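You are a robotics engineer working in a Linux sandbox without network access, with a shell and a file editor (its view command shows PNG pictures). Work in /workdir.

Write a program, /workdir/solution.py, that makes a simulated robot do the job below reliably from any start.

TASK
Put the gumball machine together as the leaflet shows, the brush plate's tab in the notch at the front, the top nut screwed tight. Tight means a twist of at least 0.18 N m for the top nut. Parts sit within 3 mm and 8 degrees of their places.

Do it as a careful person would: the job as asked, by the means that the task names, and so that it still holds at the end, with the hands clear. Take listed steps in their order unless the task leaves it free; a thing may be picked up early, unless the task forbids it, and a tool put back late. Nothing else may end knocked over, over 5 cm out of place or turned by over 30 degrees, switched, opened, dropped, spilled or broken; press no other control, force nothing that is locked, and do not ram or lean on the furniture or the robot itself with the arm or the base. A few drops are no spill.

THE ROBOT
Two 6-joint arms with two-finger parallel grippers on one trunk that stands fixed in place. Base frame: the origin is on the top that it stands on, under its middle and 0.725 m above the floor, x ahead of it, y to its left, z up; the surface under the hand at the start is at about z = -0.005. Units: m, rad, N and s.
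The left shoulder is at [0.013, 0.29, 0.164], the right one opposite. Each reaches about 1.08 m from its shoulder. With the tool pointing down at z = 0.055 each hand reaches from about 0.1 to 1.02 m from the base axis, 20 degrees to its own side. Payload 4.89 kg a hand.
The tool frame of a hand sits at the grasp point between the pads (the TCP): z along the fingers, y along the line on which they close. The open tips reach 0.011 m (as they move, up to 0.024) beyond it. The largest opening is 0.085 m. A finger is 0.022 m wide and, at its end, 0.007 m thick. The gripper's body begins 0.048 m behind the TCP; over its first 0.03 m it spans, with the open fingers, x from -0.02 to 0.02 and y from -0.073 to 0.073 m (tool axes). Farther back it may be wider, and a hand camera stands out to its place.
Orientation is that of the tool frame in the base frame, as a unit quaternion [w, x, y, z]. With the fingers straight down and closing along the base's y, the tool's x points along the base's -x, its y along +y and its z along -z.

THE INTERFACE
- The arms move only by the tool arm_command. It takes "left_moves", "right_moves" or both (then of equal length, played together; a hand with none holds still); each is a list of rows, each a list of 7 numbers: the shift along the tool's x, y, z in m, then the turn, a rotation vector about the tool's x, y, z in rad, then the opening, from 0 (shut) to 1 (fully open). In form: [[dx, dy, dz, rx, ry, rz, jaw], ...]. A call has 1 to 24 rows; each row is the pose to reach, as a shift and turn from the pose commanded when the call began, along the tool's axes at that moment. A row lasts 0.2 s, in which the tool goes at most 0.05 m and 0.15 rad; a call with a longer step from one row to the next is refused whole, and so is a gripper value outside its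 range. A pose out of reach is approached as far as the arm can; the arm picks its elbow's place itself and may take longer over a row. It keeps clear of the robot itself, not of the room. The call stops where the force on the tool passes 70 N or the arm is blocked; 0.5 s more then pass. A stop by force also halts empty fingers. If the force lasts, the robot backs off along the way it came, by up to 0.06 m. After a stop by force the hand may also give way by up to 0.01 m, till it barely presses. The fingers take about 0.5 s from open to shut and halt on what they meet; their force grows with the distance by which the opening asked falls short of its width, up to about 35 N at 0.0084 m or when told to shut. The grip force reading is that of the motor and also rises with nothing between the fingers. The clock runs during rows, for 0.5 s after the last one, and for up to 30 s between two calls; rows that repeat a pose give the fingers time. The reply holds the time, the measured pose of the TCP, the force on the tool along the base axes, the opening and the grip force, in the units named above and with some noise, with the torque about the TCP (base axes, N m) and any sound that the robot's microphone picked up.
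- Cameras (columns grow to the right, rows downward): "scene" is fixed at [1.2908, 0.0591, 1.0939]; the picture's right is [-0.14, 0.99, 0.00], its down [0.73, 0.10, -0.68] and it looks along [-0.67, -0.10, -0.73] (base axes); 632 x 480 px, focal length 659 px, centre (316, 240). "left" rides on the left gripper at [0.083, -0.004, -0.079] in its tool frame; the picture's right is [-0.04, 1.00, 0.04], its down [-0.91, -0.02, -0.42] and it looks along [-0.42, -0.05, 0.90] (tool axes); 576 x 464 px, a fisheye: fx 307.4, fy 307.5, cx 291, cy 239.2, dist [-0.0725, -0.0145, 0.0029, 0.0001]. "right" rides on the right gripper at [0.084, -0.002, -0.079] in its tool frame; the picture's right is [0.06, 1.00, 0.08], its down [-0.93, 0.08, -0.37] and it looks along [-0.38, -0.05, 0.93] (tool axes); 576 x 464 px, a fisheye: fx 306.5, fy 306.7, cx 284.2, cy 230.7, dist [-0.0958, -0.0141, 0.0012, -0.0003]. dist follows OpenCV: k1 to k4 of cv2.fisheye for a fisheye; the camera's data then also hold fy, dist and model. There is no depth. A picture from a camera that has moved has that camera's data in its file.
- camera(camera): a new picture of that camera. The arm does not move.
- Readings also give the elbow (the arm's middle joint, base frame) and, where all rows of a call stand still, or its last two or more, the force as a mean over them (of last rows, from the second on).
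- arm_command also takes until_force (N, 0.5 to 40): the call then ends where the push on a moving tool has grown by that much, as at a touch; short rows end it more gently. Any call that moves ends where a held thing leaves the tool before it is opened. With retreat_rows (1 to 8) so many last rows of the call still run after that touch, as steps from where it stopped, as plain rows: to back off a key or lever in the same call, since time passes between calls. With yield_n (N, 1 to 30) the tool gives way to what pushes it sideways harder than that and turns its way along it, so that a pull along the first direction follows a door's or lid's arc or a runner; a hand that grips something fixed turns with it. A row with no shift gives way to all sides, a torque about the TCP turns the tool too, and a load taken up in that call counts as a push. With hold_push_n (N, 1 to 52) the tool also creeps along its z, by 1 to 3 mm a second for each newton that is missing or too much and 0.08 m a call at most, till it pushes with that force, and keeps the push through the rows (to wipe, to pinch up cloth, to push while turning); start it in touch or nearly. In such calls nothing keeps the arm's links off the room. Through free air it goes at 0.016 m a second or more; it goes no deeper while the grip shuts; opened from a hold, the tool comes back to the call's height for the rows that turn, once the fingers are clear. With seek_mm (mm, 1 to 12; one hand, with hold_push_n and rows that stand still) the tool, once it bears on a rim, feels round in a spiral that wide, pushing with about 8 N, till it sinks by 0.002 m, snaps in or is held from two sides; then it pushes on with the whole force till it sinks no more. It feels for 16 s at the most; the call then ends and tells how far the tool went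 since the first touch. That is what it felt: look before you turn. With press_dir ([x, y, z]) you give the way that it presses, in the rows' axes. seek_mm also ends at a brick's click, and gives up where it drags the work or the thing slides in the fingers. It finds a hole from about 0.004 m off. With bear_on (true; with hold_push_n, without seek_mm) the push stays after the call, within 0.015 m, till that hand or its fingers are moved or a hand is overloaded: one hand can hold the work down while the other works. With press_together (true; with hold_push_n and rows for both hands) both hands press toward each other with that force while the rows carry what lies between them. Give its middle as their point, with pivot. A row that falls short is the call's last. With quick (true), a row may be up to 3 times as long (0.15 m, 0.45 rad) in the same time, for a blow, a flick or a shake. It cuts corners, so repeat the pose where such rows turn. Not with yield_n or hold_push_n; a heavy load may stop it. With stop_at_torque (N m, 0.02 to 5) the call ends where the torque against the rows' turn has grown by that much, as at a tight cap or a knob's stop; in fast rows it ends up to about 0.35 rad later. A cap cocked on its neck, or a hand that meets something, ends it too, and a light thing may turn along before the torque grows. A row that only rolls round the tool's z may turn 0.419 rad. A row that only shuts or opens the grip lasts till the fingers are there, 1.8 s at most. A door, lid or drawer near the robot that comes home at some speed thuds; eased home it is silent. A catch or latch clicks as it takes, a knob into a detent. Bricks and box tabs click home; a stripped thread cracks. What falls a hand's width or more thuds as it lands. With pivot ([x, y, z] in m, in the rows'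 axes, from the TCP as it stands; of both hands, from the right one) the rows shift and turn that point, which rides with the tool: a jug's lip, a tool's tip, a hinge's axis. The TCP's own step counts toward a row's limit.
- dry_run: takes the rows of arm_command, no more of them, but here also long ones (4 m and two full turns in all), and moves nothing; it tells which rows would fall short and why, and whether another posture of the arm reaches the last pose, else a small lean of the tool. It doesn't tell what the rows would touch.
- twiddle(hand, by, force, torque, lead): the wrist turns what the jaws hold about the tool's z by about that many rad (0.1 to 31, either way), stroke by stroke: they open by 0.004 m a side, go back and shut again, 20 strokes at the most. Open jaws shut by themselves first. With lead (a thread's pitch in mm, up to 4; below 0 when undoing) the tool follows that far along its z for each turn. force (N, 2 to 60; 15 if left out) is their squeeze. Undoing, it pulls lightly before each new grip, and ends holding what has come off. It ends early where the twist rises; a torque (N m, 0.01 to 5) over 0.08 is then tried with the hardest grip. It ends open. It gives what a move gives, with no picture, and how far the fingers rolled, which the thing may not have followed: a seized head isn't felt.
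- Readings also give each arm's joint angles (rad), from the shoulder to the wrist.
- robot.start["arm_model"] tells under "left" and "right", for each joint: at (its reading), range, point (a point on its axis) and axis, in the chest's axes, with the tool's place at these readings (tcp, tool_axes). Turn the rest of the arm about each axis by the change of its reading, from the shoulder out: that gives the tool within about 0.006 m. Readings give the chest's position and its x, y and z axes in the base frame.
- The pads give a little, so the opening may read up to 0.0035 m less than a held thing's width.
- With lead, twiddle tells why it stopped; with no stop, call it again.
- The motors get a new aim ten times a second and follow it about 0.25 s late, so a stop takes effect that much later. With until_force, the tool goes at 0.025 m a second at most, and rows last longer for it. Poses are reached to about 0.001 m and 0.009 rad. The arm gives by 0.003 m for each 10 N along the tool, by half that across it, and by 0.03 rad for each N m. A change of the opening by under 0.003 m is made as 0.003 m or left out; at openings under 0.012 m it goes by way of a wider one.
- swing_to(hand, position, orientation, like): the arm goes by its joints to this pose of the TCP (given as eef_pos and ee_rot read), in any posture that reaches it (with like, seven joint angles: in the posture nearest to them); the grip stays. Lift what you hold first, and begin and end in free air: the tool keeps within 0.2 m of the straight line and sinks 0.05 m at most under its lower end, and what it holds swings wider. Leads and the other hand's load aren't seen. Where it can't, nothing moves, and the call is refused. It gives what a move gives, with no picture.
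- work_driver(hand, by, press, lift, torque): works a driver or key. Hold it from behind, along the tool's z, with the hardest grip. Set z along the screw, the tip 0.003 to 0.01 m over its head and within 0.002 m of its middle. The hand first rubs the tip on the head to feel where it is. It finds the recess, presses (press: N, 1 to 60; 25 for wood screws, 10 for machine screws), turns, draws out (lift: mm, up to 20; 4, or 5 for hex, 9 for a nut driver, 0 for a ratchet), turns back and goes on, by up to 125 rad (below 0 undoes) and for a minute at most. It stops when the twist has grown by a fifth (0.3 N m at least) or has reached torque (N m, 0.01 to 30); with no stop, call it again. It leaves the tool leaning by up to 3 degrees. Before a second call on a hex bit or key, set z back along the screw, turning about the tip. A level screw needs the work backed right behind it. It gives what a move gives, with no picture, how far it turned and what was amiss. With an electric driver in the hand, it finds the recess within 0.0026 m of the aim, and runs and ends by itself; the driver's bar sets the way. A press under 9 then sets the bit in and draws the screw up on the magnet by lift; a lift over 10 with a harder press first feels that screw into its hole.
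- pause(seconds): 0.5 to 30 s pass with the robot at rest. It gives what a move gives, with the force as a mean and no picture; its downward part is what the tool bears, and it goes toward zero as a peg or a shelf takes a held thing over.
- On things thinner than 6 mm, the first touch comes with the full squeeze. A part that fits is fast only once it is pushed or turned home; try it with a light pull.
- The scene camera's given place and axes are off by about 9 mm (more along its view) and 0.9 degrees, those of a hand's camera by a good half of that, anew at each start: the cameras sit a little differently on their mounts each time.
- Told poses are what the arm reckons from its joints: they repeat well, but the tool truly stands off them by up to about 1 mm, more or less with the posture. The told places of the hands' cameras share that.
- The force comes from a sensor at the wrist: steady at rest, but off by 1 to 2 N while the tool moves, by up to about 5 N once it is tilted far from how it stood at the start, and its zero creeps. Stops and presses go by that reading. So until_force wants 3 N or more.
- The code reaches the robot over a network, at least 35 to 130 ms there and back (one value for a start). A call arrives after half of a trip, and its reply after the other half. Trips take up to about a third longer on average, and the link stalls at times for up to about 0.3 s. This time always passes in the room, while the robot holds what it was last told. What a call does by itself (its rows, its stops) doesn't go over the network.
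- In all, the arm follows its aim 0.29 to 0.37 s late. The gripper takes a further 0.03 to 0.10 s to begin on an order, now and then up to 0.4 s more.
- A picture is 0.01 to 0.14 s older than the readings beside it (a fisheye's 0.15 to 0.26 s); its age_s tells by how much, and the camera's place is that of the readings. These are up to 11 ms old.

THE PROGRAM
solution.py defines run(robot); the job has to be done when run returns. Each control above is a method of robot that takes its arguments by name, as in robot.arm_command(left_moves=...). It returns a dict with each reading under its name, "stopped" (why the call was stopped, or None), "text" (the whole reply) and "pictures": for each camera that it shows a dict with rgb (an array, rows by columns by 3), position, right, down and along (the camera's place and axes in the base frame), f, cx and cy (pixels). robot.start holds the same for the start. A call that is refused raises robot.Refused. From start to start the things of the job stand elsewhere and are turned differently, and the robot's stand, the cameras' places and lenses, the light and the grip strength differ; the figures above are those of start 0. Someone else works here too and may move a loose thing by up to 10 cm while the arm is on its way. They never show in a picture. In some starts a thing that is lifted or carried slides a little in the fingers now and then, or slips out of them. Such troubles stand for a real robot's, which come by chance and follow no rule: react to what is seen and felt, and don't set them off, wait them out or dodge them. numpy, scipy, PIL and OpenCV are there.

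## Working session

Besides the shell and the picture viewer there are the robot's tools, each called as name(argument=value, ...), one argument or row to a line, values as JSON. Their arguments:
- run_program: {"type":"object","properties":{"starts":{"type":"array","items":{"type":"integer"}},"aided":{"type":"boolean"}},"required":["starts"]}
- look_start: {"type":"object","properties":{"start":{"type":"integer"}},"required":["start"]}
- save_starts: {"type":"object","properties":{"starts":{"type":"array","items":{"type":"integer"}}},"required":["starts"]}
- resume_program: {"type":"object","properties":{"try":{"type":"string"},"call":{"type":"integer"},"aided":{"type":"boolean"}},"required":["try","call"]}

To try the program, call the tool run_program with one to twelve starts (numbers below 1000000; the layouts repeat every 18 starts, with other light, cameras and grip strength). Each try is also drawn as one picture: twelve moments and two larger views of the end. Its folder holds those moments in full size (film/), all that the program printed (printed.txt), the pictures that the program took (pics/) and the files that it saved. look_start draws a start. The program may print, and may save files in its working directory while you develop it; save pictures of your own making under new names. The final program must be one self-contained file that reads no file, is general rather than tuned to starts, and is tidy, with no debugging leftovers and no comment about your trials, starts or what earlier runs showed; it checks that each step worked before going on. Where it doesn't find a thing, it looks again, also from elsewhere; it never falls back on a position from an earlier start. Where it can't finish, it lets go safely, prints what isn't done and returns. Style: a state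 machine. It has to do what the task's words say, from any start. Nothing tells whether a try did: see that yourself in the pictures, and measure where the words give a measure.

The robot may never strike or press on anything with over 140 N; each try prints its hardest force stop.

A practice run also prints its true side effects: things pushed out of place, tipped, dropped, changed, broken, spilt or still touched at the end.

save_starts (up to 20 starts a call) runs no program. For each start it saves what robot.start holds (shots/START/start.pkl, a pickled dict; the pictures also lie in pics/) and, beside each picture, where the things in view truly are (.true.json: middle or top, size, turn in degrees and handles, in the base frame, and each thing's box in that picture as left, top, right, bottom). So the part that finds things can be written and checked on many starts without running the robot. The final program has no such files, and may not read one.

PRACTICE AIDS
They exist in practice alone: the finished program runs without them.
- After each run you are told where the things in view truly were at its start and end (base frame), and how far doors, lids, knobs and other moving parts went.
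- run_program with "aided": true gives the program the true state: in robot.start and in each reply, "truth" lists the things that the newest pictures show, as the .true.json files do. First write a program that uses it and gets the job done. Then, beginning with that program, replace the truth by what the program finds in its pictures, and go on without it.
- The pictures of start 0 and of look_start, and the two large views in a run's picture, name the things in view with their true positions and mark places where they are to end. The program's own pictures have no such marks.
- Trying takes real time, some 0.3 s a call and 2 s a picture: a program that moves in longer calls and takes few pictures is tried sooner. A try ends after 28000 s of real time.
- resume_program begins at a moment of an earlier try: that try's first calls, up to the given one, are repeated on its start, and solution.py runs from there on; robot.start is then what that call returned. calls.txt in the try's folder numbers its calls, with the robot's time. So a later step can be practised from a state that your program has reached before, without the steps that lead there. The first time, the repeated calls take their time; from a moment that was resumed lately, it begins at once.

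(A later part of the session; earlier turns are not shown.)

```bash
cd /workdir && ls && wc -l src/*.py dev/*.py && cat src/a_head.py src/b_plan.py
```

```text
dev
pics
runs
shots
solution.py
src
start0
   102 src/a_head.py
   270 src/b_plan.py
   112 src/c_hand.py
   286 src/d_view.py
   259 src/e_parts.py
   149 src/f_find.py
   202 src/g_bench.py
    80 src/h_grips.py
   238 src/i_job.py
    17 dev/cam0.py
    18 dev/dims.py
    62 dev/harness.py
    43 dev/mini.py
    15 dev/mktruth.py
    11 dev/mont.py
    67 dev/off.py
     9 dev/pics.py
     5 dev/probe_around.py
     9 dev/t_find.py
    16 dev/t_none.py
    13 dev/t_plan.py
    65 dev/wrap.py
  2048 total
"""Put the gumball machine together: wheel, brush plate, sleeve, gasket, globe, lid, top nut.

The job is a state machine (class Job, at the end of the file). Below it lie, in this order:
geometry, arm kinematics and path planning, the hands, pictures, the parts' outlines and
their fit to pictures, and the search for things on the table. Units are m, rad, N and s.
"""
import contextlib
import copy
import itertools
from dataclasses import dataclass, field, replace
from enum import Enum, auto
from functools import cached_property

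import cv2
import numpy as np
from scipy import ndimage, optimize
from scipy.spatial.transform import Rotation


class Trouble(Exception):
    """A step did not work; the state machine decides how to go on."""


# ---------------------------------------------------------------------------------------------
# Geometry
# ---------------------------------------------------------------------------------------------

MM = 0.001
DEG = np.pi / 180
UP = np.array([0.0, 0.0, 1.0])
QUARTER_TURN = np.array([[0, 1], [-1, 0]])


def frame(position=(0, 0, 0), axes=np.eye(3)):
    """A 4 x 4 pose."""
    pose = np.eye(4)
    pose[:3, :3], pose[:3, 3] = axes, position
    return pose


def rotation(vector):
    return cv2.Rodrigues(np.asarray(vector, float))[0]


def rotation_vector(axes):
    return Rotation.from_matrix(axes).as_rotvec()


def inverse(pose):
    return frame(-pose[:3, :3].T @ pose[:3, 3], pose[:3, :3].T)


def apply(pose, points):
    return np.asarray(points) @ pose[:3, :3].T + pose[:3, 3]


def shifted(pose, shift):
    return frame(shift) @ pose


def turned(pose, vector, about):
    """The pose turned by a rotation vector about a point, both in the base frame."""
    axes = rotation(vector)
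    return frame(about - axes @ about, axes) @ pose


def upright(position, yaw=0.0):
    return frame(position, rotation(yaw * UP))


def yaw_of(pose):
    return np.arctan2(pose[1, 0], pose[0, 0])


def tilt_of(pose):
    return np.arccos(np.clip(pose[2, 2], -1, 1))


def heading(angle):
    """Level unit vectors with these azimuths."""
    return np.stack([np.cos(angle), np.sin(angle), np.zeros_like(angle, float)], -1)


def azimuth(vector):
    return np.arctan2(vector[..., 1], vector[..., 0])


def wrap(angle):
    return (angle + np.pi) % (2 * np.pi) - np.pi


def length(vectors):
    return np.linalg.norm(vectors, axis=-1)


def unit(vectors):
    return vectors / (length(vectors)[..., None] + 1e-12)


def all_round(count):
    return np.arange(count) * 2 * np.pi / count


# ---------------------------------------------------------------------------------------------
# Arm kinematics and path planning
#
# A "stance" is (swing, reach, height, turn, lean): the azimuth of the arm's plane, the place of
# the wrist in that plane, the azimuth (from that plane) toward which the hand's back leans, and
# that lean. With a positive lean the hand's camera comes to stand over the finger tips.
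# ---------------------------------------------------------------------------------------------

UPPER_ARM, FOREARM, WRIST_SIDE, WRIST_OUT, WRIST_TO_TCP = 0.425, 0.392, 0.134, 0.1, 0.242
SWING, REACH, HEIGHT, TURN, LEAN = range(5)
STANCE_METRES = np.array([0.6, 1.0, 1.0, 0.22, 0.26])
MAX_OPENING = 0.085
PAD_HALF_WIDTH, PAD_TIP = 0.011, 0.0235

# Balls that cover an arm: share of the upper arm, of the forearm, offset sideways and along
# the second wrist axis, radius.
ARM_BALLS = np.array(
    [(0, 0, side, 0, 0.063) for side in (0.0, 0.06, 0.1, 0.13, 0.158)]
    + [(along, 0, 0.138, 0, 0.058) for along in np.linspace(0.12, 0.88, 8)]
    + [(1, 0, side, 0, 0.068) for side in (0.155, 0.11, 0.06, 0.02)]
    + [(1, along, 0.007, 0, 0.05) for along in np.linspace(0.14, 0.88, 8)]
    + [(1, 1, side, 0, 0.05) for side in (-0.015, 0.03, 0.08)]
    + [(1, 1, WRIST_SIDE, out, 0.05) for out in (-0.02, 0.015, 0.055)])
SHOULDER_BALLS, UPPER_BALLS, FOREARM_BALLS = 5, 13, 22

# Balls (x, y, z, radius) that cover the mast between the arms.
MAST_BALLS = np.array(
    [(0, 0, 0.03, 0.06), (0.04, 0, 0.08, 0.04), (-0.05, 0, 0.09, 0.04), (-0.09, 0, 0.09, 0.04)]
    + [(-0.01 - 0.165 * up, 0, 0.09 + 0.69 * up, 0.035) for up in np.linspace(0, 1, 20)]
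    + [(-0.13, y, 0.85, 0.07) for y in (-0.05, 0.05)])


def tool_axes(yaw, lean):
    """Tool axes (columns) of a hand whose back leans toward the azimuth yaw."""
    yaw, lean = np.broadcast_arrays(yaw, lean)
    back, cos, sin = heading(yaw), np.cos(lean)[..., None], np.sin(lean)[..., None]
    return np.stack([sin * UP - cos * back, heading(yaw + np.pi / 2), -sin * back - cos * UP], -1)


def pad_tip(opening):
    """How far the finger tips reach beyond the TCP; they swing on links of 57 mm."""
    return PAD_TIP - 0.057 + np.sqrt(0.057 ** 2 - (opening / 2 - 0.0052) ** 2)


def finger_solids(opening):
    """Corners (tool frame) of convex bodies that cover what a hand's camera sees of the hand."""
    half, tip = opening / 2, pad_tip(opening) + 0.0005
    pad = 0.0115, [(half, tip), (half + 0.008, tip), (half + 0.014, tip - 0.005),
                   (half + 0.014, tip - 0.04), (half, tip - 0.04)]
    inner_link = 0.02, [(half + 0.003, tip - 0.038), (half + 0.016, tip - 0.038), (0.025, -0.065), (0.003, -0.06)]
    outer_link = 0.012, [(half + 0.01, tip - 0.041), (half + 0.032, tip - 0.044), (0.064 + half / 4, -0.066),
                         (0.02, -0.08)]
    palm = 0.016, [(0, -0.047), (0.03, -0.047), (0.06, -0.08), (0, -0.08)]
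    return [np.array([(x, side * y, z) for x in (-depth, depth) for y, z in corners])
            for depth, corners in (pad, inner_link, outer_link, palm) for side in (1, -1)]


def hand_balls(opening, camera):
    """Balls (x, y, z, radius) in the tool frame that cover a hand; the pads come last."""
    half = opening / 2
    balls = [(0, 0, z, 0.05) for z in (-0.262, -0.23, -0.195, -0.16)]
    balls += [(0, 0, -0.122, 0.045), (0, 0, -0.072, 0.03), (-0.044, 0, -0.098, 0.028),
              (camera[0], camera[1], camera[2] - 0.022, 0.026)]
    for y, z, radius in ((0.05, -0.08, 0.026), (0.05, -0.055, 0.026), (half + 0.018, -0.03, 0.023),
                         (half + 0.006, -0.008, 0.015), (half + 0.005, 0.011, 0.016)):
        balls += [(0, y, z, radius), (0, -y, z, radius)]
    return np.array(balls)


class Kinematics:
    """One arm; the left one is the mirror image of the right one."""

    def __init__(self, side, start):
        model = start["arm_model"][side]
        self.mirror = 1 if side == "right" else -1
        self.shoulder = np.add(model["point"][0], start["chest position"])
        self.limits = np.delete(model["range"], 2, 0) + [0.07, -0.07]

    def stance(self, tcp, yaw, lean, backward=False):
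        """Stances that put the TCP at these places; all arguments broadcast."""
        wrist = tcp - WRIST_TO_TCP * tool_axes(yaw, lean)[..., 2]
        out = (wrist - self.shoulder)[..., :2]
        reach = np.sqrt(np.maximum(length(out) ** 2 - WRIST_SIDE ** 2, 0)) * (-1 if backward else 1)
        swing = wrap(azimuth(out) - self.mirror * np.arctan2(WRIST_SIDE, reach))
        return np.stack(np.broadcast_arrays(swing, reach, wrist[..., 2], wrap(yaw - swing), lean), -1)

    def stance_of(self, pose, backward=False):
        lean = np.arctan2(pose[2, 0], -pose[2, 2])
        return self.stance(pose[:3, 3], azimuth(pose[:3, 1]) - np.pi / 2, lean, backward)

    def tool(self, stances):
        """TCP and tool axes."""
        swing, reach, height, turn, lean = np.moveaxis(stances, -1, 0)
        axes = tool_axes(swing + turn, lean)
        wrist = (self.shoulder * [1, 1, 0] + reach[..., None] * heading(swing) + height[..., None] * UP
                 + self.mirror * WRIST_SIDE * heading(swing + np.pi / 2))
        return wrist + WRIST_TO_TCP * axes[..., 2], axes

    def pose(self, stance):
        return frame(*self.tool(stance))

    def joints(self, stances):
        """Joint angles of stances (N x 5), and which of them the arm reaches with ease."""
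        swing, reach, height, turn, lean = stances.T
        axes = tool_axes(self.mirror * turn, lean)
        pitch = np.arctan2(-axes[:, 0, 2], -axes[:, 2, 2])
        outward = np.stack([np.cos(pitch), 0 * pitch, -np.sin(pitch)], -1)
        ahead = reach - WRIST_OUT * outward[:, 0]
        above = height - WRIST_OUT * outward[:, 2] - self.shoulder[2]
        bend = (ahead ** 2 + above ** 2 - UPPER_ARM ** 2 - FOREARM ** 2) / (2 * UPPER_ARM * FOREARM)
        elbow = np.arccos(np.clip(bend, -1, 1))
        lift = np.arctan2(ahead, above) - np.arctan2(FOREARM * np.sin(elbow),
                                                     UPPER_ARM + FOREARM * np.cos(elbow))
        roll = np.arctan2(np.sum(outward * axes[..., 1], -1), -np.sum(outward * axes[..., 0], -1))
        joints = np.stack([self.mirror * swing, lift, elbow, lift + elbow - pitch,
                           np.arccos(axes[:, 1, 2]), roll], -1)
        inside = np.all((joints > self.limits[:, 0]) & (joints < self.limits[:, 1]), -1)
        return joints, inside & (elbow > 0.3) & (np.abs(reach) > 0.07) & (joints[:, 4] < 2.46)

    def balls(self, stances, in_tool):
        """Centres (N x B x 3) and radii of the balls that cover the arm and ride on its tool."""
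        joints, _ = self.joints(stances)
        ahead = heading(stances[:, SWING])

        def in_plane(angle):
            return np.sin(angle)[:, None] * ahead + np.cos(angle)[:, None] * UP

        forearm = joints[:, 1] + joints[:, 2]
        links = np.stack([UPPER_ARM * in_plane(joints[:, 1]), FOREARM * in_plane(forearm),
                          self.mirror * heading(stances[:, SWING] + np.pi / 2),
                          in_plane(forearm - joints[:, 3] + np.pi / 2)], 1)
        tcp, axes = self.tool(stances)
        centres = np.concatenate([self.shoulder + ARM_BALLS[:, :4] @ links,
                                  tcp[:, None] + in_tool[:, :3] @ axes.transpose(0, 2, 1)], 1)
        return centres, np.concatenate([ARM_BALLS[:, 4], in_tool[:, 3]])


def ball_gaps(centres, others, radii):
    """Distance of each centre (N x B x 3) from the nearest of other balls (M x 3 or N x M x 3)."""
    squares = (np.sum(centres ** 2, -1)[..., None] + np.sum(others ** 2, -1)[..., None, :]
               - 2 * centres @ np.swapaxes(others, -1, -2))
    return np.min(np.sqrt(np.maximum(squares, 0)) - radii, -1)


class Space:
    """The free room of one arm, with paths through it.

    posts are upright cylinders (x, y, radius, top, whether the gripper is meant to come close); solids are convex, each given by its planes
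    (outward normal, offset); balls cover the rest of the robot; load covers what the hand holds.
    """

    CLUTTER_HEIGHT = 0.045

    def __init__(self, arm, hand, load, table, posts, solids, balls):
        self.arm, self.table, self.solids = arm, table, solids
        self.in_tool = np.concatenate([hand, load])
        self.posts = posts
        self.balls = np.concatenate([balls, MAST_BALLS])
        self.load_from = len(ARM_BALLS) + len(hand)
        self.random = np.random.default_rng(0)

    def clearance(self, stances):
        """Least gap between the arm and anything else; -1 for a stance out of reach."""
        shape, stances = np.shape(stances)[:-1], np.reshape(stances, (-1, 5))
        result = np.full(len(stances), -1.0)
        reached = np.flatnonzero(self.arm.joints(stances)[1])
        for first in range(0, len(reached), 200):
            batch = reached[first:first + 200]
            result[batch] = self.gaps(stances[batch]).min(1)
        return result.reshape(shape)

    def gaps(self, stances):
        centres, radii = self.arm.balls(stances, self.in_tool)
        gaps = ball_gaps(centres, self.balls[:, :3], self.balls[:, 3])

        def limit(balls, distance):
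            gaps[:, balls] = np.minimum(gaps[:, balls], distance)

        for x, y, radius, top, close in self.posts:
            balls = slice(len(ARM_BALLS) + 4 if close else None)
            aside, above = length(centres[:, balls, :2] - (x, y)) - radius, centres[:, balls, 2] - top
            limit(balls, np.hypot(np.maximum(aside, 0), np.maximum(above, 0)))
        for planes in self.solids:
            limit(slice(None), np.max(centres @ planes[:, :3].T - planes[:, 3], -1))
        links, hand = slice(SHOULDER_BALLS, len(ARM_BALLS)), slice(len(ARM_BALLS), self.load_from - 4)
        limit(links, centres[:, links, 2] - self.table - self.CLUTTER_HEIGHT)
        limit(hand, centres[:, hand, 2] - self.table + 0.04)
        limit(slice(self.load_from, None), centres[:, self.load_from:, 2] - self.table)
        wrist, gripper = slice(FOREARM_BALLS, None), slice(len(ARM_BALLS) + 4, None)
        foot = self.arm.shoulder - np.outer([0.06, 0.13], UP)
        limit(wrist, ball_gaps(centres[:, wrist], foot, np.array([0.075, 0.1])))
        limit(wrist, ball_gaps(centres[:, wrist], centres[:, :UPPER_BALLS], radii[:UPPER_BALLS]))
        forearm = slice(UPPER_BALLS, FOREARM_BALLS + 3)
        limit(gripper, ball_gaps(centres[:, gripper], centres[:, forearm], radii[forearm]))
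        gaps -= radii
        gaps[:, :SHOULDER_BALLS + 2] *= 4       # the shoulder moves on a fixed circle: it needs less room
        return gaps

    @staticmethod
    def line(start, goal, step=0.012):
        count = int(length((goal - start) * STANCE_METRES) / step) + 2
        return np.linspace(start, goal, count)

    def path(self, start, goal):
        """Stances from start to goal with as wide a berth as can be had, or None."""
        ends = np.array([start, goal])
        room = self.clearance(ends)
        if room[1] < 0:
            return None
        room[0] = self.gaps(ends[:1]).min()

        def checker(berth):
            def free(first, second):
                stances = self.line(first, second)
                apart = length((stances[:, None] - ends) * STANCE_METRES)
                needed = np.minimum(berth, np.min(room - 0.003 + 0.25 * np.maximum(apart - 0.05, 0), 1))
                return np.all((self.clearance(stances) >= needed) | (apart[:, 0] < 0.02))
            return free

        for berth, search in ((0.04, self.arch), (0.025, self.arch), (0.025, self.tree),
                              (0.012, self.arch), (0.012, self.tree), (0.002, self.tree)):
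            free = checker(berth)
            path = search(start, goal, free)
            if path:
                return self.shortened(path, free)
        return None

    @staticmethod
    def arch(start, goal, free):
        """Up, across and down, as low as will do."""
        for rise in (0.0, 0.05, 0.1, 0.16, 0.22):
            first, last = start.copy(), goal.copy()
            first[HEIGHT] = last[HEIGHT] = max(start[HEIGHT], goal[HEIGHT]) + rise
            if free(first, last) and free(start, first) and free(last, goal):
                return [start, first, last, goal]
        return None

    def tree(self, start, goal, free):
        """Two random trees, grown from both ends till they meet."""
        low, high = np.minimum(start, goal), np.maximum(start, goal)
        low[:LEAN] = np.minimum(low[:LEAN], [low[SWING] - 0.7, 0.15, 0.3, -2.9])
        high[:LEAN] = np.maximum(high[:LEAN], [high[SWING] + 0.7, 0.75, 0.72, 2.9])
        trees = [[[start]], [[goal]]]
        for attempt in range(500):
            target = self.random.uniform(low, high)
            tips = {}
            for which in (attempt % 2, 1 - attempt % 2):
                branches = trees[which]
                apart = length((np.array([branch[-1] for branch in branches]) - target) * STANCE_METRES)
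                branch = branches[np.argmin(apart)]
                for stance in self.line(branch[-1], target, 0.08)[1:]:
                    if not free(branch[-1], stance):
                        break
                    branch = branch + [stance]
                    branches.append(branch)
                tips[which], target = branch, branch[-1]
            if np.allclose(tips[0][-1], tips[1][-1]):
                return tips[0] + tips[1][-2::-1]
        return None

    @staticmethod
    def shortened(path, free):
        kept, here = [path[0]], 0
        while here < len(path) - 1:
            here = next(there for there in range(len(path) - 1, here, -1)
                        if there == here + 1 or free(path[here], path[there]))
            kept.append(path[here])
        return kept
```

```bash
cd /workdir && cat src/c_hand.py src/d_view.py
```

```text
# ---------------------------------------------------------------------------------------------
# The hands
# ---------------------------------------------------------------------------------------------

class Link:
    """The way to the robot; it keeps the newest readings."""

    def __init__(self, robot):
        self.robot, self.readings = robot, robot.start

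    def call(self, control, **arguments):
        try:
            reply = getattr(self.robot, control)(**arguments)
        except self.robot.Refused as refusal:
            raise Trouble(f"{control} was refused: {refusal}") from refusal
        if "left_eef_pos" in reply:
            self.readings = reply
        return reply


class Hand:
    """One arm with its gripper and camera."""

    ROWS_PER_CALL = 24

    def __init__(self, link, side):
        self.link, self.side = link, side
        self.arm = Kinematics(side, link.readings)
        self.opening = MAX_OPENING
        self.mount = inverse(self.pose()) @ told_pose(link.readings["pictures"][side])
        self.lens = Lens(link.readings["pictures"][side])

    def read(self, name):
        return np.array(self.link.readings[f"{self.side}_{name}"], float)

    def pose(self):
        return frame(self.read("eef_pos"), Rotation.from_quat(np.roll(self.read("ee_rot"), -1)).as_matrix())

    def joints(self):
        return np.delete(self.read("joint angles"), 2)

    def stance(self):
        return min((self.arm.stance_of(self.pose(), backward) for backward in (False, True)),
                   key=lambda stance: abs(wrap(self.arm.mirror * stance[SWING] - self.joints()[0])))

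    def shape(self, opening=None):
        return hand_balls(self.read("width") if opening is None else opening, self.mount[:3, 3])

    def balls(self, stance=None):
        """Balls (x, y, z, radius) that cover the arm with its foot."""
        stance = self.stance() if stance is None else stance
        centres, radii = self.arm.balls(stance[None], self.shape())
        foot = [(*self.arm.shoulder[:2], 0.1, 0.07), (*self.arm.shoulder[:2], 0.03, 0.09)]
        return np.concatenate([foot, np.column_stack([centres[0], radii])])

    def rows(self, poses):
        steps = [inverse(self.pose()) @ pose for pose in poses]
        return [[*map(float, step[:3, 3]), *map(float, rotation_vector(step[:3, :3])),
                 float(self.opening / MAX_OPENING)] for step in steps]

    def play(self, poses, **options):
        """Go through the poses, one to a row; the reply of the last call that was made."""
        for batch in np.array_split(np.array(poses), -(-len(poses) // self.ROWS_PER_CALL)):
            reply = self.link.call("arm_command", **{f"{self.side}_moves": self.rows(batch)}, **options)
            if reply["stopped"]:
                break
            if length(self.pose()[:3, 3] - batch[-1][:3, 3]) > 0.012 and "hold_push_n" not in options:
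                raise Trouble(f"the {self.side} arm fell short")
        return reply

    def move(self, goal, speed=0.1, rest=0, **options):
        """Go to a pose in a straight line, and rest there for so many rows."""
        start = self.pose()
        shift, turn = goal[:3, 3] - start[:3, 3], rotation_vector(goal[:3, :3] @ start[:3, :3].T)
        count = int(max(length(shift) / (0.2 * speed), length(turn) / 0.1)) + 1
        poses = [frame(start[:3, 3] + share * shift, rotation(share * turn) @ start[:3, :3])
                 for share in np.arange(1, count + 1) / count]
        return self.play(poses + [goal] * rest, **options)

    def feel(self, shift, force):
        """Move slowly by the shift; whether a push of that force ended the move early."""
        speed = max(0.012, length(shift) / 4.6)
        return bool(self.move(shifted(self.pose(), shift), speed, until_force=force)["stopped"])

    def follow(self, path, speed):
        """Go along a path of stances, slowing to a rest at each corner."""
        poses = []
        for first, second in zip(path, path[1:]):
            tcp, axes = self.arm.tool(np.linspace(first, second, 21))
            turns = rotation_vector(axes[1:] @ axes[:-1].transpose(0, 2, 1))
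            count = int(20 * max(length(np.diff(tcp, axis=0)).max() / (0.2 * speed),
                                 length(turns).max() / (0.65 * speed),
                                 abs(second[SWING] - first[SWING]) / 20 / (0.5 * speed))) + 1
            shares = np.cumsum([0.5] + [1] * (count - 1) + [0.35, 0.15, 0]) / count
            poses += [self.arm.pose(first + share * (second - first)) for share in shares]
        stopped = self.play(poses + poses[-1:])["stopped"]
        if stopped:
            raise Trouble(stopped)

    def swing_to(self, stance):
        pose = self.arm.pose(stance)
        self.link.call("swing_to", hand=self.side, position=pose[:3, 3].tolist(),
                       orientation=np.roll(Rotation.from_matrix(pose[:3, :3]).as_quat(), 1).tolist(),
                       like=np.insert(self.arm.joints(stance[None])[0][0], 2, 0).tolist())

    def grip(self, opening):
        """Ask for an opening; the opening that the fingers reach."""
        self.opening = float(np.clip(opening, 0, MAX_OPENING))
        self.play([self.pose()] * 2)
        return float(self.read("width"))


# ---------------------------------------------------------------------------------------------
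# Pictures
# ---------------------------------------------------------------------------------------------

def told_pose(picture):
    axes = np.column_stack([picture["right"], picture["down"], picture["along"]])
    return frame(picture["position"], Rotation.from_matrix(axes).as_matrix())


def sample(image, pixels, method=cv2.INTER_LINEAR):
    """The image's values at pixels (any shape x 2); zero outside of it."""
    flat = np.reshape(pixels, (-1, 2)).astype(np.float32)
    padded = np.pad(flat, ((0, -len(flat) % 512 or 512), (0, 0))).reshape(-1, 512, 2)
    values = cv2.remap(image, padded, None, method).reshape(-1, *image.shape[2:])
    return values[:len(flat)].reshape(*np.shape(pixels)[:-1], *image.shape[2:])


class Lens:
    """A hand camera's fisheye optics, the correction to the pose that is told for it, and its colours."""

    def __init__(self, picture):
        self.focal = np.array([picture["f"], picture["fy"]])
        self.centre = np.array([picture["cx"], picture["cy"]])
        self.terms = np.append(picture["dist"][::-1], 1)
        self.correction = np.eye(4)
        self.table_tone = self.table_green = None
        height, width = picture["rgb"].shape[:2]
        self.all_rays = self.rays(np.stack(np.meshgrid(np.arange(width), np.arange(height)), -1))

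    def bent(self, angle):
        angle = np.minimum(angle, 1.4)
        return angle * np.polyval(self.terms, angle ** 2)

    def pixels(self, points):
        aside = length(points[..., :2]) + 1e-12
        scale = self.bent(np.arctan2(aside, points[..., 2])) / aside
        return self.centre + self.focal * points[..., :2] * scale[..., None]

    def rays(self, pixels):
        flat = (pixels - self.centre) / self.focal
        angles = np.linspace(0, 1.4, 1000)
        angle = np.interp(length(flat), np.maximum.accumulate(self.bent(angles)), angles)[..., None]
        return np.concatenate([unit(flat) * np.sin(angle), np.cos(angle)], -1)


class View:
    """One picture, with the place that it was taken from; balls and solids cover what blocks the sight."""

    def __init__(self, picture, lens, balls=np.zeros((0, 4)), solids=()):
        self.rgb, self.lens, self.told = np.ascontiguousarray(picture["rgb"], np.uint8), lens, told_pose(picture)
        self.smooth = cv2.GaussianBlur(self.rgb.astype(np.float32), (0, 0), 0.8)
        self.balls, self.solids = balls, list(solids)
        self.clear = self.unblocked()

    @property
    def pose(self):
        return self.told @ self.lens.correction

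    @property
    def eye(self):
        return self.pose[:3, 3]

    def pixels(self, points):
        return self.lens.pixels(apply(inverse(self.pose), points))

    def rays(self, pixels):
        return self.lens.rays(np.asarray(pixels, float)) @ self.pose[:3, :3].T

    @cached_property
    def tones(self):
        """For each pixel, on a log scale: how green, how warm and how bright it is."""
        logs = np.log(cv2.GaussianBlur(self.smooth, (0, 0), 1) + 8)
        return logs @ np.float32([[-0.5, 0.5, 0.33], [1, 0, 0.34], [-0.5, -0.5, 0.33]])

    @cached_property
    def table(self):
        """Which pixels have the colour of the table."""
        green, warm, _ = np.moveaxis(self.tones - self.lens.table_tone, -1, 0)
        return np.uint8((green > -0.5 * self.lens.table_green)
                        & (np.abs(warm) < 0.04 + 0.35 * (green + self.lens.table_green)))

    @cached_property
    def paper(self):
        """How much each pixel looks like a part of a white sheet, from 0 to 1."""
        green, warm, bright = np.moveaxis(self.tones - self.lens.table_tone, -1, 0)
        white = np.clip(1 + 2 * bright, 0, 1) * np.clip(-4 * green / self.lens.table_green - 1.7, 0, 1)
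        white = cv2.morphologyEx(np.float32(white * (np.abs(warm - 0.05) < 0.11)), cv2.MORPH_OPEN, np.ones((3, 3)))
        return cv2.morphologyEx(white, cv2.MORPH_CLOSE, cv2.getStructuringElement(cv2.MORPH_ELLIPSE, (21, 21)))

    @cached_property
    def ink(self):
        return np.uint8(cv2.morphologyEx(self.tones[..., 2], cv2.MORPH_BLACKHAT, np.ones((11, 11))) * self.paper > 0.2)

    @cached_property
    def red(self):
        return np.uint8(self.smooth[..., 0] > 1.5 * self.smooth[..., 1] + 5)

    def unblocked(self):
        """Which pixels have a free sight."""
        centres = apply(inverse(self.pose), self.balls[:, :3])
        limits = np.sqrt(np.maximum(1 - (self.balls[:, 3] / length(centres)) ** 2, 0))
        clear = np.all(self.lens.all_rays[2::4, 2::4] @ unit(centres).T < limits, -1)
        clear = cv2.resize(np.uint8(clear), self.rgb.shape[1::-1]) * (self.lens.all_rays[..., 2] > np.cos(1.07))
        for corners in self.solids:
            between = np.linspace(corners[:, None], corners[None], 4).reshape(-1, 3)
            cv2.fillConvexPoly(clear, cv2.convexHull(np.int32(np.rint(self.pixels(between)))), 0)
        return clear

    def without(self, solids):
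        """The same view, but blind for what these solids cover."""
        view = copy.copy(self)
        view.solids = self.solids + list(solids)
        view.clear = view.unblocked()
        return view


def least_squares(residuals, guess, spread, tolerance, rounds=4):
    """Gauss-Newton with Cauchy weights; spread tells how far from zero each unknown may lie."""
    values = np.array(guess, float)
    for _ in range(rounds):
        errors = residuals(values)
        slopes = np.column_stack([(residuals(values + step) - errors) / 1e-6
                                  for step in 1e-6 * np.eye(len(values))])
        weighted = slopes.T / (tolerance ** 2 + errors ** 2)
        values -= np.linalg.solve(weighted @ slopes + np.diag(spread ** -2.0),
                                  weighted @ errors + values / spread ** 2)
    return values


def small_pose(values):
    return frame(values[:3], rotation(values[3:6]))


# A shade weighs red, green and blue. At an edge it falls outward; with ANY, each change counts.
# With a fourth number of 1, a thin line of that shade is meant instead of an edge.
ANY, BRIGHT, DARK = (0, 0, 0, 0), (0.4, 0.4, 0.4, 0), (-0.4, -0.4, -0.4, 0)
RED, BLUE, YELLOW, WHITE = (0.3, -0.45, 0.15, 0), (-0.3, -0.15, 0.45, 0), (0.5, 0, -0.5, 0), (0.4, 0, 0.4, 0)
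SHADOW, NOT_GREEN, DARK_LINE, PALE_LINE = (0, -1.5, 0, 0), (1, -1.8, 1, 0), (0, -1.5, 0, 1), (0, 0.5, 0.5, 1)


@dataclass
class Edges:
    """Samples of an outline: points, directions along it and out of the thing, and shades."""
    points: np.ndarray
    along: np.ndarray
    outward: np.ndarray
    shades: np.ndarray

    def __post_init__(self):
        for name, values in vars(self).items():
            setattr(self, name, np.broadcast_to(values, (len(self.points), np.shape(values)[-1])))

    def __add__(self, other):
        return Edges(*map(np.concatenate, zip(vars(self).values(), vars(other).values())))

    def __getitem__(self, chosen):
        return Edges(*(values[chosen] for values in vars(self).values()))

    def seen(self, view, pose):
        """Their pixels, and their outward normals in the picture, with the thing at that pose."""
        pixels, ahead, outside = view.pixels(apply(pose, [
            self.points, self.points + 0.1 * MM * self.along, self.points + 0.1 * MM * self.outward]))
        normals = unit(ahead - pixels) @ QUARTER_TURN
        return pixels, normals * np.sign(np.sum(normals * (outside - pixels), -1, keepdims=True))


def joined(edges):
    return sum(edges[1:], edges[0])


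def straight_edge(first, last, outward, shade, count):
    return Edges(np.linspace(first, last, count + 2)[1:-1], unit(np.subtract(last, first)), outward, shade)


def edge_strength(view, pixels, normals, shades):
    """How much the picture looks like these edges or lines at these pixels."""
    def colours(offset):
        return sample(view.smooth, pixels + offset * normals)

    change = colours(-0.75) - colours(0.75)
    if shades[..., 3].any():
        change = np.where(shades[..., 3:], colours(0) - (colours(-2) + colours(2)) / 2, change)
    weights = shades[..., :3]
    strength = np.where(weights.any(-1), np.sum(change * weights, -1), 0.7 * length(change))
    return strength * sample(view.clear, pixels, cv2.INTER_NEAREST)


def nearest_edges(view, pixels, normals, shades, reach):
    """The places of the edges within reach along the normals, and their strengths (0: none)."""
    steps = np.arange(-reach, reach + 0.1, 0.5)
    spots = pixels[:, None] + steps[:, None] * normals[:, None]
    strength = edge_strength(view, spots, normals[:, None], shades[:, None])
    before, middle, after = strength[:, :-2], strength[:, 1:-1], strength[:, 2:]
    peaks = np.where((middle >= before) & (middle > after) & (before > 0) & (after > 0), middle, 0)
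    best = np.arange(len(pixels)), np.argmax(peaks / (1 + (steps[1:-1] / reach) ** 2), 1)
    fine = 0.25 * (before - after)[best] / np.minimum((before - 2 * middle + after)[best], -1e-6)
    return spots[:, 1:-1][best] + np.clip(fine, -0.5, 0.5)[:, None] * normals, peaks[best]


def best_shift(view, pixels, normals, shades, reach):
    """The shift of a whole outline, within reach, that lays it on the most edges."""
    best, step = np.zeros(2), 1.5 if reach > 8 else 1.0
    for span in (np.arange(-reach, reach + 0.1, step), np.arange(-1, 1.1, 0.5)):
        shifts = best + np.stack(np.meshgrid(span, span), -1).reshape(-1, 2)
        strength = edge_strength(view, pixels + shifts[:, None], normals, shades)
        best = shifts[np.argmax(np.sqrt(np.clip(strength, 0, 40)).sum(1))]
    return best


def calibrate_colour(views):
    """Learn the tone in which a camera shows the table, and how much greener that is than plain things."""
    lens = views[0].lens
    tones = np.concatenate([view.tones[(lens.all_rays @ view.pose[2, :3] < -0.5) & (view.clear > 0)]
                            for view in views])
    parting = np.percentile(tones[:, 0], 90) - 0.05
    for _ in range(4):
        lens.table_tone = np.median(tones[tones[:, 0] > parting], 0)
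        plain = (tones[:, 0] < parting) & np.all(np.abs(tones - lens.table_tone) < (1, 0.15, 0.7), 1)
        lens.table_green = max(lens.table_tone[0] - np.median(np.append(tones[plain, 0], 0)), 0.06)
        parting = lens.table_tone[0] - lens.table_green / 2


def keypoints(view):
    """Rays (camera frame) and descriptors of the marks that a view shows when laid flat."""
    span = np.linspace(-1.5, 1.5, 840)
    ground = np.stack([*np.meshgrid(span, -span), np.full((len(span),) * 2, -1.0)], -1)
    ground = (ground @ view.told[:3, :3]).astype(np.float32)
    pixels = view.lens.pixels(ground)
    grey = sample(cv2.cvtColor(view.rgb, cv2.COLOR_RGB2GRAY), pixels, cv2.INTER_CUBIC)
    clear = cv2.erode(sample(view.clear, pixels, cv2.INTER_NEAREST), np.ones((15, 15)))
    marks, descriptors = cv2.SIFT_create(2500, contrastThreshold=0.03,
                                         enable_precise_upscale=True).detectAndCompute(grey, clear)
    return unit(sample(ground, np.reshape([mark.pt for mark in marks], (-1, 2)))), descriptors


def calibrate_aim(views):
    """Correct a hand camera's axes so that the rays to the same marks meet in all its views."""
    marks = [keypoints(view) for view in views]
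    matches = []
    for first, second in itertools.combinations(range(len(views)), 2):
        (rays, descriptors), (other_rays, other_descriptors) = marks[first], marks[second]
        if min(len(rays), len(other_rays)) > 1:
            matches += [(first, second, *rays[best.queryIdx], *other_rays[best.trainIdx])
                        for best, rival in cv2.BFMatcher().knnMatch(descriptors, other_descriptors, k=2)
                        if best.distance < 0.75 * rival.distance]
    matches = np.reshape(matches, (-1, 8))
    told = np.array([view.told for view in views])

    def misses(values):
        poses = (told @ small_pose(values))[matches[:, :2].astype(int)]
        rays = np.einsum("npij,npj->npi", poses[..., :3, :3], matches[:, 2:].reshape(-1, 2, 3))
        normals = np.cross((poses[:, 1, :3, 3] - poses[:, 0, :3, 3])[:, None], rays)
        return np.sum(normals[:, 0] * rays[:, 1], -1) / length(length(normals))

    values, spread = np.zeros(6), np.repeat([4 * MM, 0.5 * DEG], 3)
    matches = matches[np.abs(misses(values)) < 0.06]
    for tolerance in (0.02, 0.006, 0.002, 0.001):
        values = least_squares(misses, values, spread, tolerance)
    views[0].lens.correction = frame(axes=rotation(values[3:]))
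    return np.sum(np.abs(misses(values)) < 0.002)


def calibrate_place(views, mount, opening):
    """Correct a hand camera's place so that it shows the open fingers where they are."""
    lens, tip, side = views[0].lens, pad_tip(opening), PAD_HALF_WIDTH
    blend = View(dict(rgb=np.mean([view.rgb for view in views], 0), position=mount[:3, 3],
                      right=mount[:3, 0], down=mount[:3, 1], along=mount[:3, 2]), lens)
    edges = joined([edge for y in (opening / 2, -opening / 2) for edge in (
        straight_edge((-side, y, tip - 0.034), (-side, y, tip - 0.002), (0, -y, 0), DARK, 20),
        straight_edge((0.002 - side, y, tip), (side - 0.002, y, tip), (0, -y, 0), DARK, 12),
        straight_edge((side - 0.0006, y, tip - 0.0006), (side - 0.0006, 1.165 * y, tip - 0.0006),
                      (1, 0, 1), DARK, 8))])
    offset = np.zeros(3)
    for reach, tolerance in ((30, 3.0), (8, 1.5), (2, 0.7), (0, 0.4)):
        pixels, normals = edges.seen(blend, frame(offset))
        for finger in (edges.points[:, 1] > 0, edges.points[:, 1] < 0):
            pixels[finger] += best_shift(blend, pixels[finger], normals[finger], edges.shades[finger], reach)
        found, strength = nearest_edges(blend, pixels, normals, edges.shades, 2.5)

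        def misses(values):
            return np.sum((blend.pixels(edges.points + values) - found) * normals, -1)[strength > 0]

        offset = least_squares(misses, offset, np.full(3, 5 * MM), tolerance)
    lens.correction[:3, 3] = -offset @ mount[:3, :3]
    return np.sum(np.abs(misses(offset)) < 0.7) / len(edges.points)
```

```bash
cd /workdir && cat src/e_parts.py
```

```text
# ---------------------------------------------------------------------------------------------
# The parts' outlines, and their fit to pictures
#
# Sizes here are in mm, for a machine of scale 1; the true scale is found at each start. A part's
# frame lies on its axis at its foot, with z up and x toward the front (notch, tab).
# ---------------------------------------------------------------------------------------------

def circle(radius, squareness=2):
    """A contour round the axis; a radius below zero makes it that of a hole."""
    ring = heading(np.sign(radius) * np.linspace(0, 2 * np.pi, int(np.clip(abs(radius) * 2.5, 25, 73))))[:, :2]
    return abs(radius) * ring / np.linalg.norm(ring, squareness, axis=1, keepdims=True)


def polyline(*corners, step=3):
    legs = [np.linspace(first, last, int(length(np.subtract(last, first)) / step) + 2)[:-1]
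            for first, last in zip(corners, corners[1:])]
    return np.concatenate(legs + [corners[-1:]])


def arc(radius, first, last):
    return radius * heading(np.linspace(first, last, int((last - first) / 4) + 2) * DEG)[:, :2]


def at_height(contour, height):
    return np.column_stack([contour, np.full(len(contour), height)])


@dataclass
class Rim:
    """A level edge, by its contour with the material on the left."""
    contour: np.ndarray
    height: float
    shade: tuple

    def edges(self, eye):
        corners = MM * at_height(self.contour, self.height)
        along = unit(np.diff(corners, axis=0))
        return Edges((corners[1:] + corners[:-1]) / 2, along, np.cross(along, UP), self.shade)

    def support(self, normals):
        """Where planes with these normals touch the rim, if it is round."""
        radius = length(self.contour[0]) * np.sign(self.contour[1, 1])
        return MM * (radius * unit(normals * [1, 1, 0]) + self.height * UP)


@dataclass
class Shaft:
    """The two flanks of a cylinder on the axis."""
    radius: float
    bottom: float
    top: float
    shade: tuple

    def edges(self, eye):
        count = int((self.top - self.bottom) * length(unit(eye - self.top * MM * UP)[:2]) / 2)
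        spread = np.arccos(min(self.radius * MM / (length(eye[:2]) + 1e-9), 1))
        return joined([straight_edge(MM * (self.radius * side + self.bottom * UP),
                                     MM * (self.radius * side + self.top * UP), side, self.shade, count)
                       for side in heading(azimuth(eye) + np.array([-spread, spread]))])


@dataclass
class Hull:
    """The silhouette of a convex body, by its corners."""
    corners: np.ndarray
    shade: tuple
    step: float = 5

    def edges(self, eye):
        corners = MM * self.corners
        axes = np.linalg.svd((corners.mean(0) - eye)[None])[2]
        rays = (corners - eye) @ axes.T
        order = cv2.convexHull(np.float32(rays[:, 1:] / rays[:, :1]), returnPoints=False)[:, 0]
        sides = corners[np.roll(order, -1)] - corners[order]
        ends = np.cumsum(length(sides))
        way = np.arange(0, ends[-1], self.step * MM)
        side = np.searchsorted(ends, way)
        along = unit(sides[side])
        points = (corners[order] + sides)[side] - (ends[side] - way)[:, None] * along
        outward = np.cross(along, unit(points - eye))
        return Edges(points, along, outward * np.sign(outward @ (eye - corners.mean(0)))[:, None], self.shade)


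@dataclass
class Ball:
    """A sphere on the axis, of which only a belt is there."""
    radius: float
    middle: float
    belt: float
    shade: tuple

    def edges(self, eye):
        centre, radius = self.middle * MM * UP, self.radius * MM
        toward, share = unit(eye - centre), min(radius / length(eye - centre), 1)
        ring = heading(all_round(120))[:, :2] @ np.linalg.svd(toward[None])[2][1:]
        outward = share * toward + np.sqrt(1 - share ** 2) * ring
        edges = Edges(centre + radius * outward, np.cross(toward, ring), outward, self.shade)
        return edges[np.abs(outward[:, 2]) * self.radius < self.belt / 2]

    def support(self, normals):
        return MM * (self.middle * UP + self.radius * normals)


@dataclass(eq=False)
class Part:
    """mark is the round feature by which the part is found; column (radius, top) hides what lies behind it."""
    name: str
    radius: float
    height: float
    features: list
    mark: object
    column: tuple = (0, 0)
    period: int = 0
    opaque: list = ()
    details: list = ()

    def edges(self, eye):
        close = length(eye - self.height * MM * UP) < 0.21
        edges = joined([feature.edges(eye) for feature in [*self.features, *self.details * int(close)]])
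        (radius, top), sight = np.array(self.column) * MM, eye - edges.points
        nearest = -np.sum(edges.points[:, :2] * sight[:, :2], -1) / (length(sight[:, :2]) ** 2 + 1e-12)
        share = np.minimum(nearest, (top - edges.points[:, 2]) / np.maximum(sight[:, 2], 1e-6))
        behind = (share > 0) & (length((edges.points + share[:, None] * sight)[:, :2]) < radius)
        return edges[~behind | (length(edges.points[:, :2]) < radius + 0.5 * MM)]


def marked(name, radius, height, features, **more):
    return Part(name, radius, height, features, features[0], **more)


WHEEL = marked("candy wheel", 41.3, 27.2, [
    Rim(circle(41.3), 11.3, WHITE), Rim(circle(-3.3), 27.2, BRIGHT),
    *(Rim(circle(-10.6) + 26.3 * out[:2], 11.3, WHITE) for out in heading(all_round(3)))], period=120,
    opaque=[(circle(43)[::3], 0, 12)])
PLATE = Part("brush plate", 45.3, 16.9, [
    Rim(circle(-8.25), 16.9, BRIGHT), Rim(circle(12), 16.9, ANY),
    Rim(arc(41.2, -73, -8), 1.8, ANY), Rim(arc(41.2, 8, 73), 1.8, ANY),
    Rim(polyline((41.5, -4.5), (45.2, -4.5), (45.2, 4.5), (41.5, 4.5), step=1.5), 1.8, ANY),
    Rim(polyline((10.6, 39.8), (-2.5, 13.5), step=2), 1.8, ANY),
    Rim(polyline((-2.5, -13.5), (10.6, -39.8), step=2), 1.8, ANY)],
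    Rim(circle(41.2), 1.8, NOT_GREEN), column=(12.2, 16.9), period=360,
    opaque=[(np.concatenate([arc(47, -78, 78)[::3], circle(14)[::3]]), 0, 4), (circle(13.5), 0, 17)])
SLEEVE = marked("rod sleeve", 14.3, 80, [
    Rim(circle(14.3), 3.4, YELLOW), Shaft(7.15, 15, 80, YELLOW), Rim(circle(7.15), 80, YELLOW),
    Rim(circle(-3.15), 80, BRIGHT)], column=(7.5, 80), opaque=[(circle(16), 0, 4), (circle(8.5), 0, 80)])
GASKET = marked("gasket", 54.4, 7.4, [Rim(circle(54.4), 6.6, BLUE), Rim(circle(-46.2), 6.6, BLUE)],
                opaque=[(np.concatenate([circle(56)[at:at + 7:3], circle(45)[at:at + 7:3]]), 0, 7.4)
                        for at in range(0, 72, 6)])
GLOBE = Part("globe", 67, 115, [Ball(63.9, 57.6, 84, DARK_LINE)], Ball(66.7, 57.6, 84, SHADOW),
             details=[Rim(circle(-46.5), 115, NOT_GREEN), Rim(circle(49.8), 115, NOT_GREEN),
                      Rim(circle(47.5), 6.5, DARK_LINE)])
LID = marked("lid", 52.7, 31, [Rim(circle(52.7), 9, RED), Rim(circle(-3.2), 31, BRIGHT)],
             opaque=[(circle(54.5)[::3], 4, 10)])
NUT = Part("top nut", 12, 23.6, [Rim(circle(11.05), 23.5, ANY)], Rim(circle(11.05), 23.5, NOT_GREEN),
           opaque=[(circle(13), 0, 24)])
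BODY = np.concatenate([at_height(circle(65.6, 3.8), 1), at_height(circle(65.6, 3.8), 8),
                       at_height(circle(58.3, 4.1), 68.3)])
BASE = Part("base", 82, 227, [Rim(circle(43.95), 93.3, PALE_LINE), Shaft(2.8, 150, 227, ANY),
                              Rim(circle(2.45), 226.5, ANY), Hull(BODY, RED)], Rim(circle(42.3), 93.3, RED), period=90)


@dataclass
class Thing:
    """A part somewhere. seen tells how many of its outlines were in sight, agreement their share on edges."""
    part: Part
    pose: np.ndarray
    scale: float
    seen: float = 0.0
    agreement: float = 0.0

    @property
    def position(self):
        return self.pose[:3, 3]

    @property
    def sized(self):
        return self.pose @ np.diag([self.scale] * 3 + [1])

    def point(self, height):
        return apply(self.sized, height * MM * UP)

    def balls(self):
        """Balls (x, y, z, radius) that cover it."""
        radius, half = self.part.radius, self.part.height / 2
        size = max(min(radius, half), 15)
        centres = (half * UP + max(radius - size, 0) * heading(all_round(8))
                   + max(half - size, 0) * np.outer(np.linspace(-1, 1, 8), UP))
        return at_height(apply(self.sized, MM * centres), 1.2 * size * self.scale * MM)

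    def solids(self):
        """Corners of convex bodies that cover what can't be seen through."""
        return [apply(self.sized, MM * np.concatenate([at_height(contour, height) for height in heights]))
                for contour, *heights in self.part.opaque]

    def outline(self, view):
        """The edges that a view can show of it, with their pixels and normals, and their share of all."""
        edges = self.part.edges(apply(inverse(self.pose), view.eye) / self.scale)
        pixels, normals = edges.seen(view, self.sized)
        clear = sample(view.clear, pixels, cv2.INTER_NEAREST) > 0
        return edges[clear], pixels[clear], normals[clear], clear.mean()

    def promise(self, views, reach):
        """How much of an edge its outline finds when it is shifted within reach."""
        total = 0.0
        for view in views:
            edges, pixels, normals, share = self.outline(view)
            if share > 0.3:
                pixels += best_shift(view, pixels, normals, edges.shades, self.in_pixels(view, reach))
                total += np.sqrt(np.clip(edge_strength(view, pixels, normals, edges.shades), 0, 40)).mean()
        return total

    def in_pixels(self, view, size):
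        return np.ceil(size * view.lens.focal[0] / length(view.eye - self.point(self.part.height / 2)))

    def judged(self, views):
        """The thing with its agreement: edges count where they lie on the outline and run along it."""
        seen = agreed = 0.0
        for view in views:
            edges, pixels, normals, share = self.outline(view)
            if share > 0.3:
                found, strength = nearest_edges(view, pixels, normals, edges.shades, 1.5)
                across = np.abs(edge_strength(view, found, normals @ QUARTER_TURN, edges.shades))
                seen += share
                agreed += share * np.mean(np.clip((strength - 1.5 * across - 1) / 3, 0, 1))
        return replace(self, seen=seen, agreement=agreed / (seen + 1e-9))

    def fitted(self, views, spread, reach, pivot=None):
        """The thing moved onto the edges that the views show within reach of its outline.

        spread tells how far it may shift (3 numbers) and turn (3) in the pivot's frame, and grow (1).
        """
        pivot = frame(self.position) if pivot is None else pivot
        spread = np.array(spread, float)
        free = np.eye(7)[spread > 0]

        def moved(values):
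            change = values @ free
            return replace(self, pose=pivot @ small_pose(change) @ inverse(pivot) @ self.pose,
                           scale=self.scale + change[6])

        def misses(values):
            sized = moved(values).sized
            return np.concatenate([np.sum((view.pixels(apply(sized, points)) - found) * normals, -1)
                                   for view, points, found, normals in matches] + [[]])

        values = np.zeros(len(free))
        for leap, step, tolerance in ((reach, 3, 2.0), (0, 3, 1.0), (0, 2, 0.6), (0, 2, 0.4)):
            thing, matches = moved(values), []
            for view in views:
                edges, pixels, normals, share = thing.outline(view)
                if share > 0.3:
                    if leap:
                        pixels += best_shift(view, pixels, normals, edges.shades, thing.in_pixels(view, leap))
                    found, strength = nearest_edges(view, pixels, normals, edges.shades, step)
                    matches.append((view, *(array[strength > 2] for array in (edges.points, found, normals))))
            values = least_squares(misses, values, spread[spread > 0], tolerance, 2)
        return moved(values).judged(views)
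```

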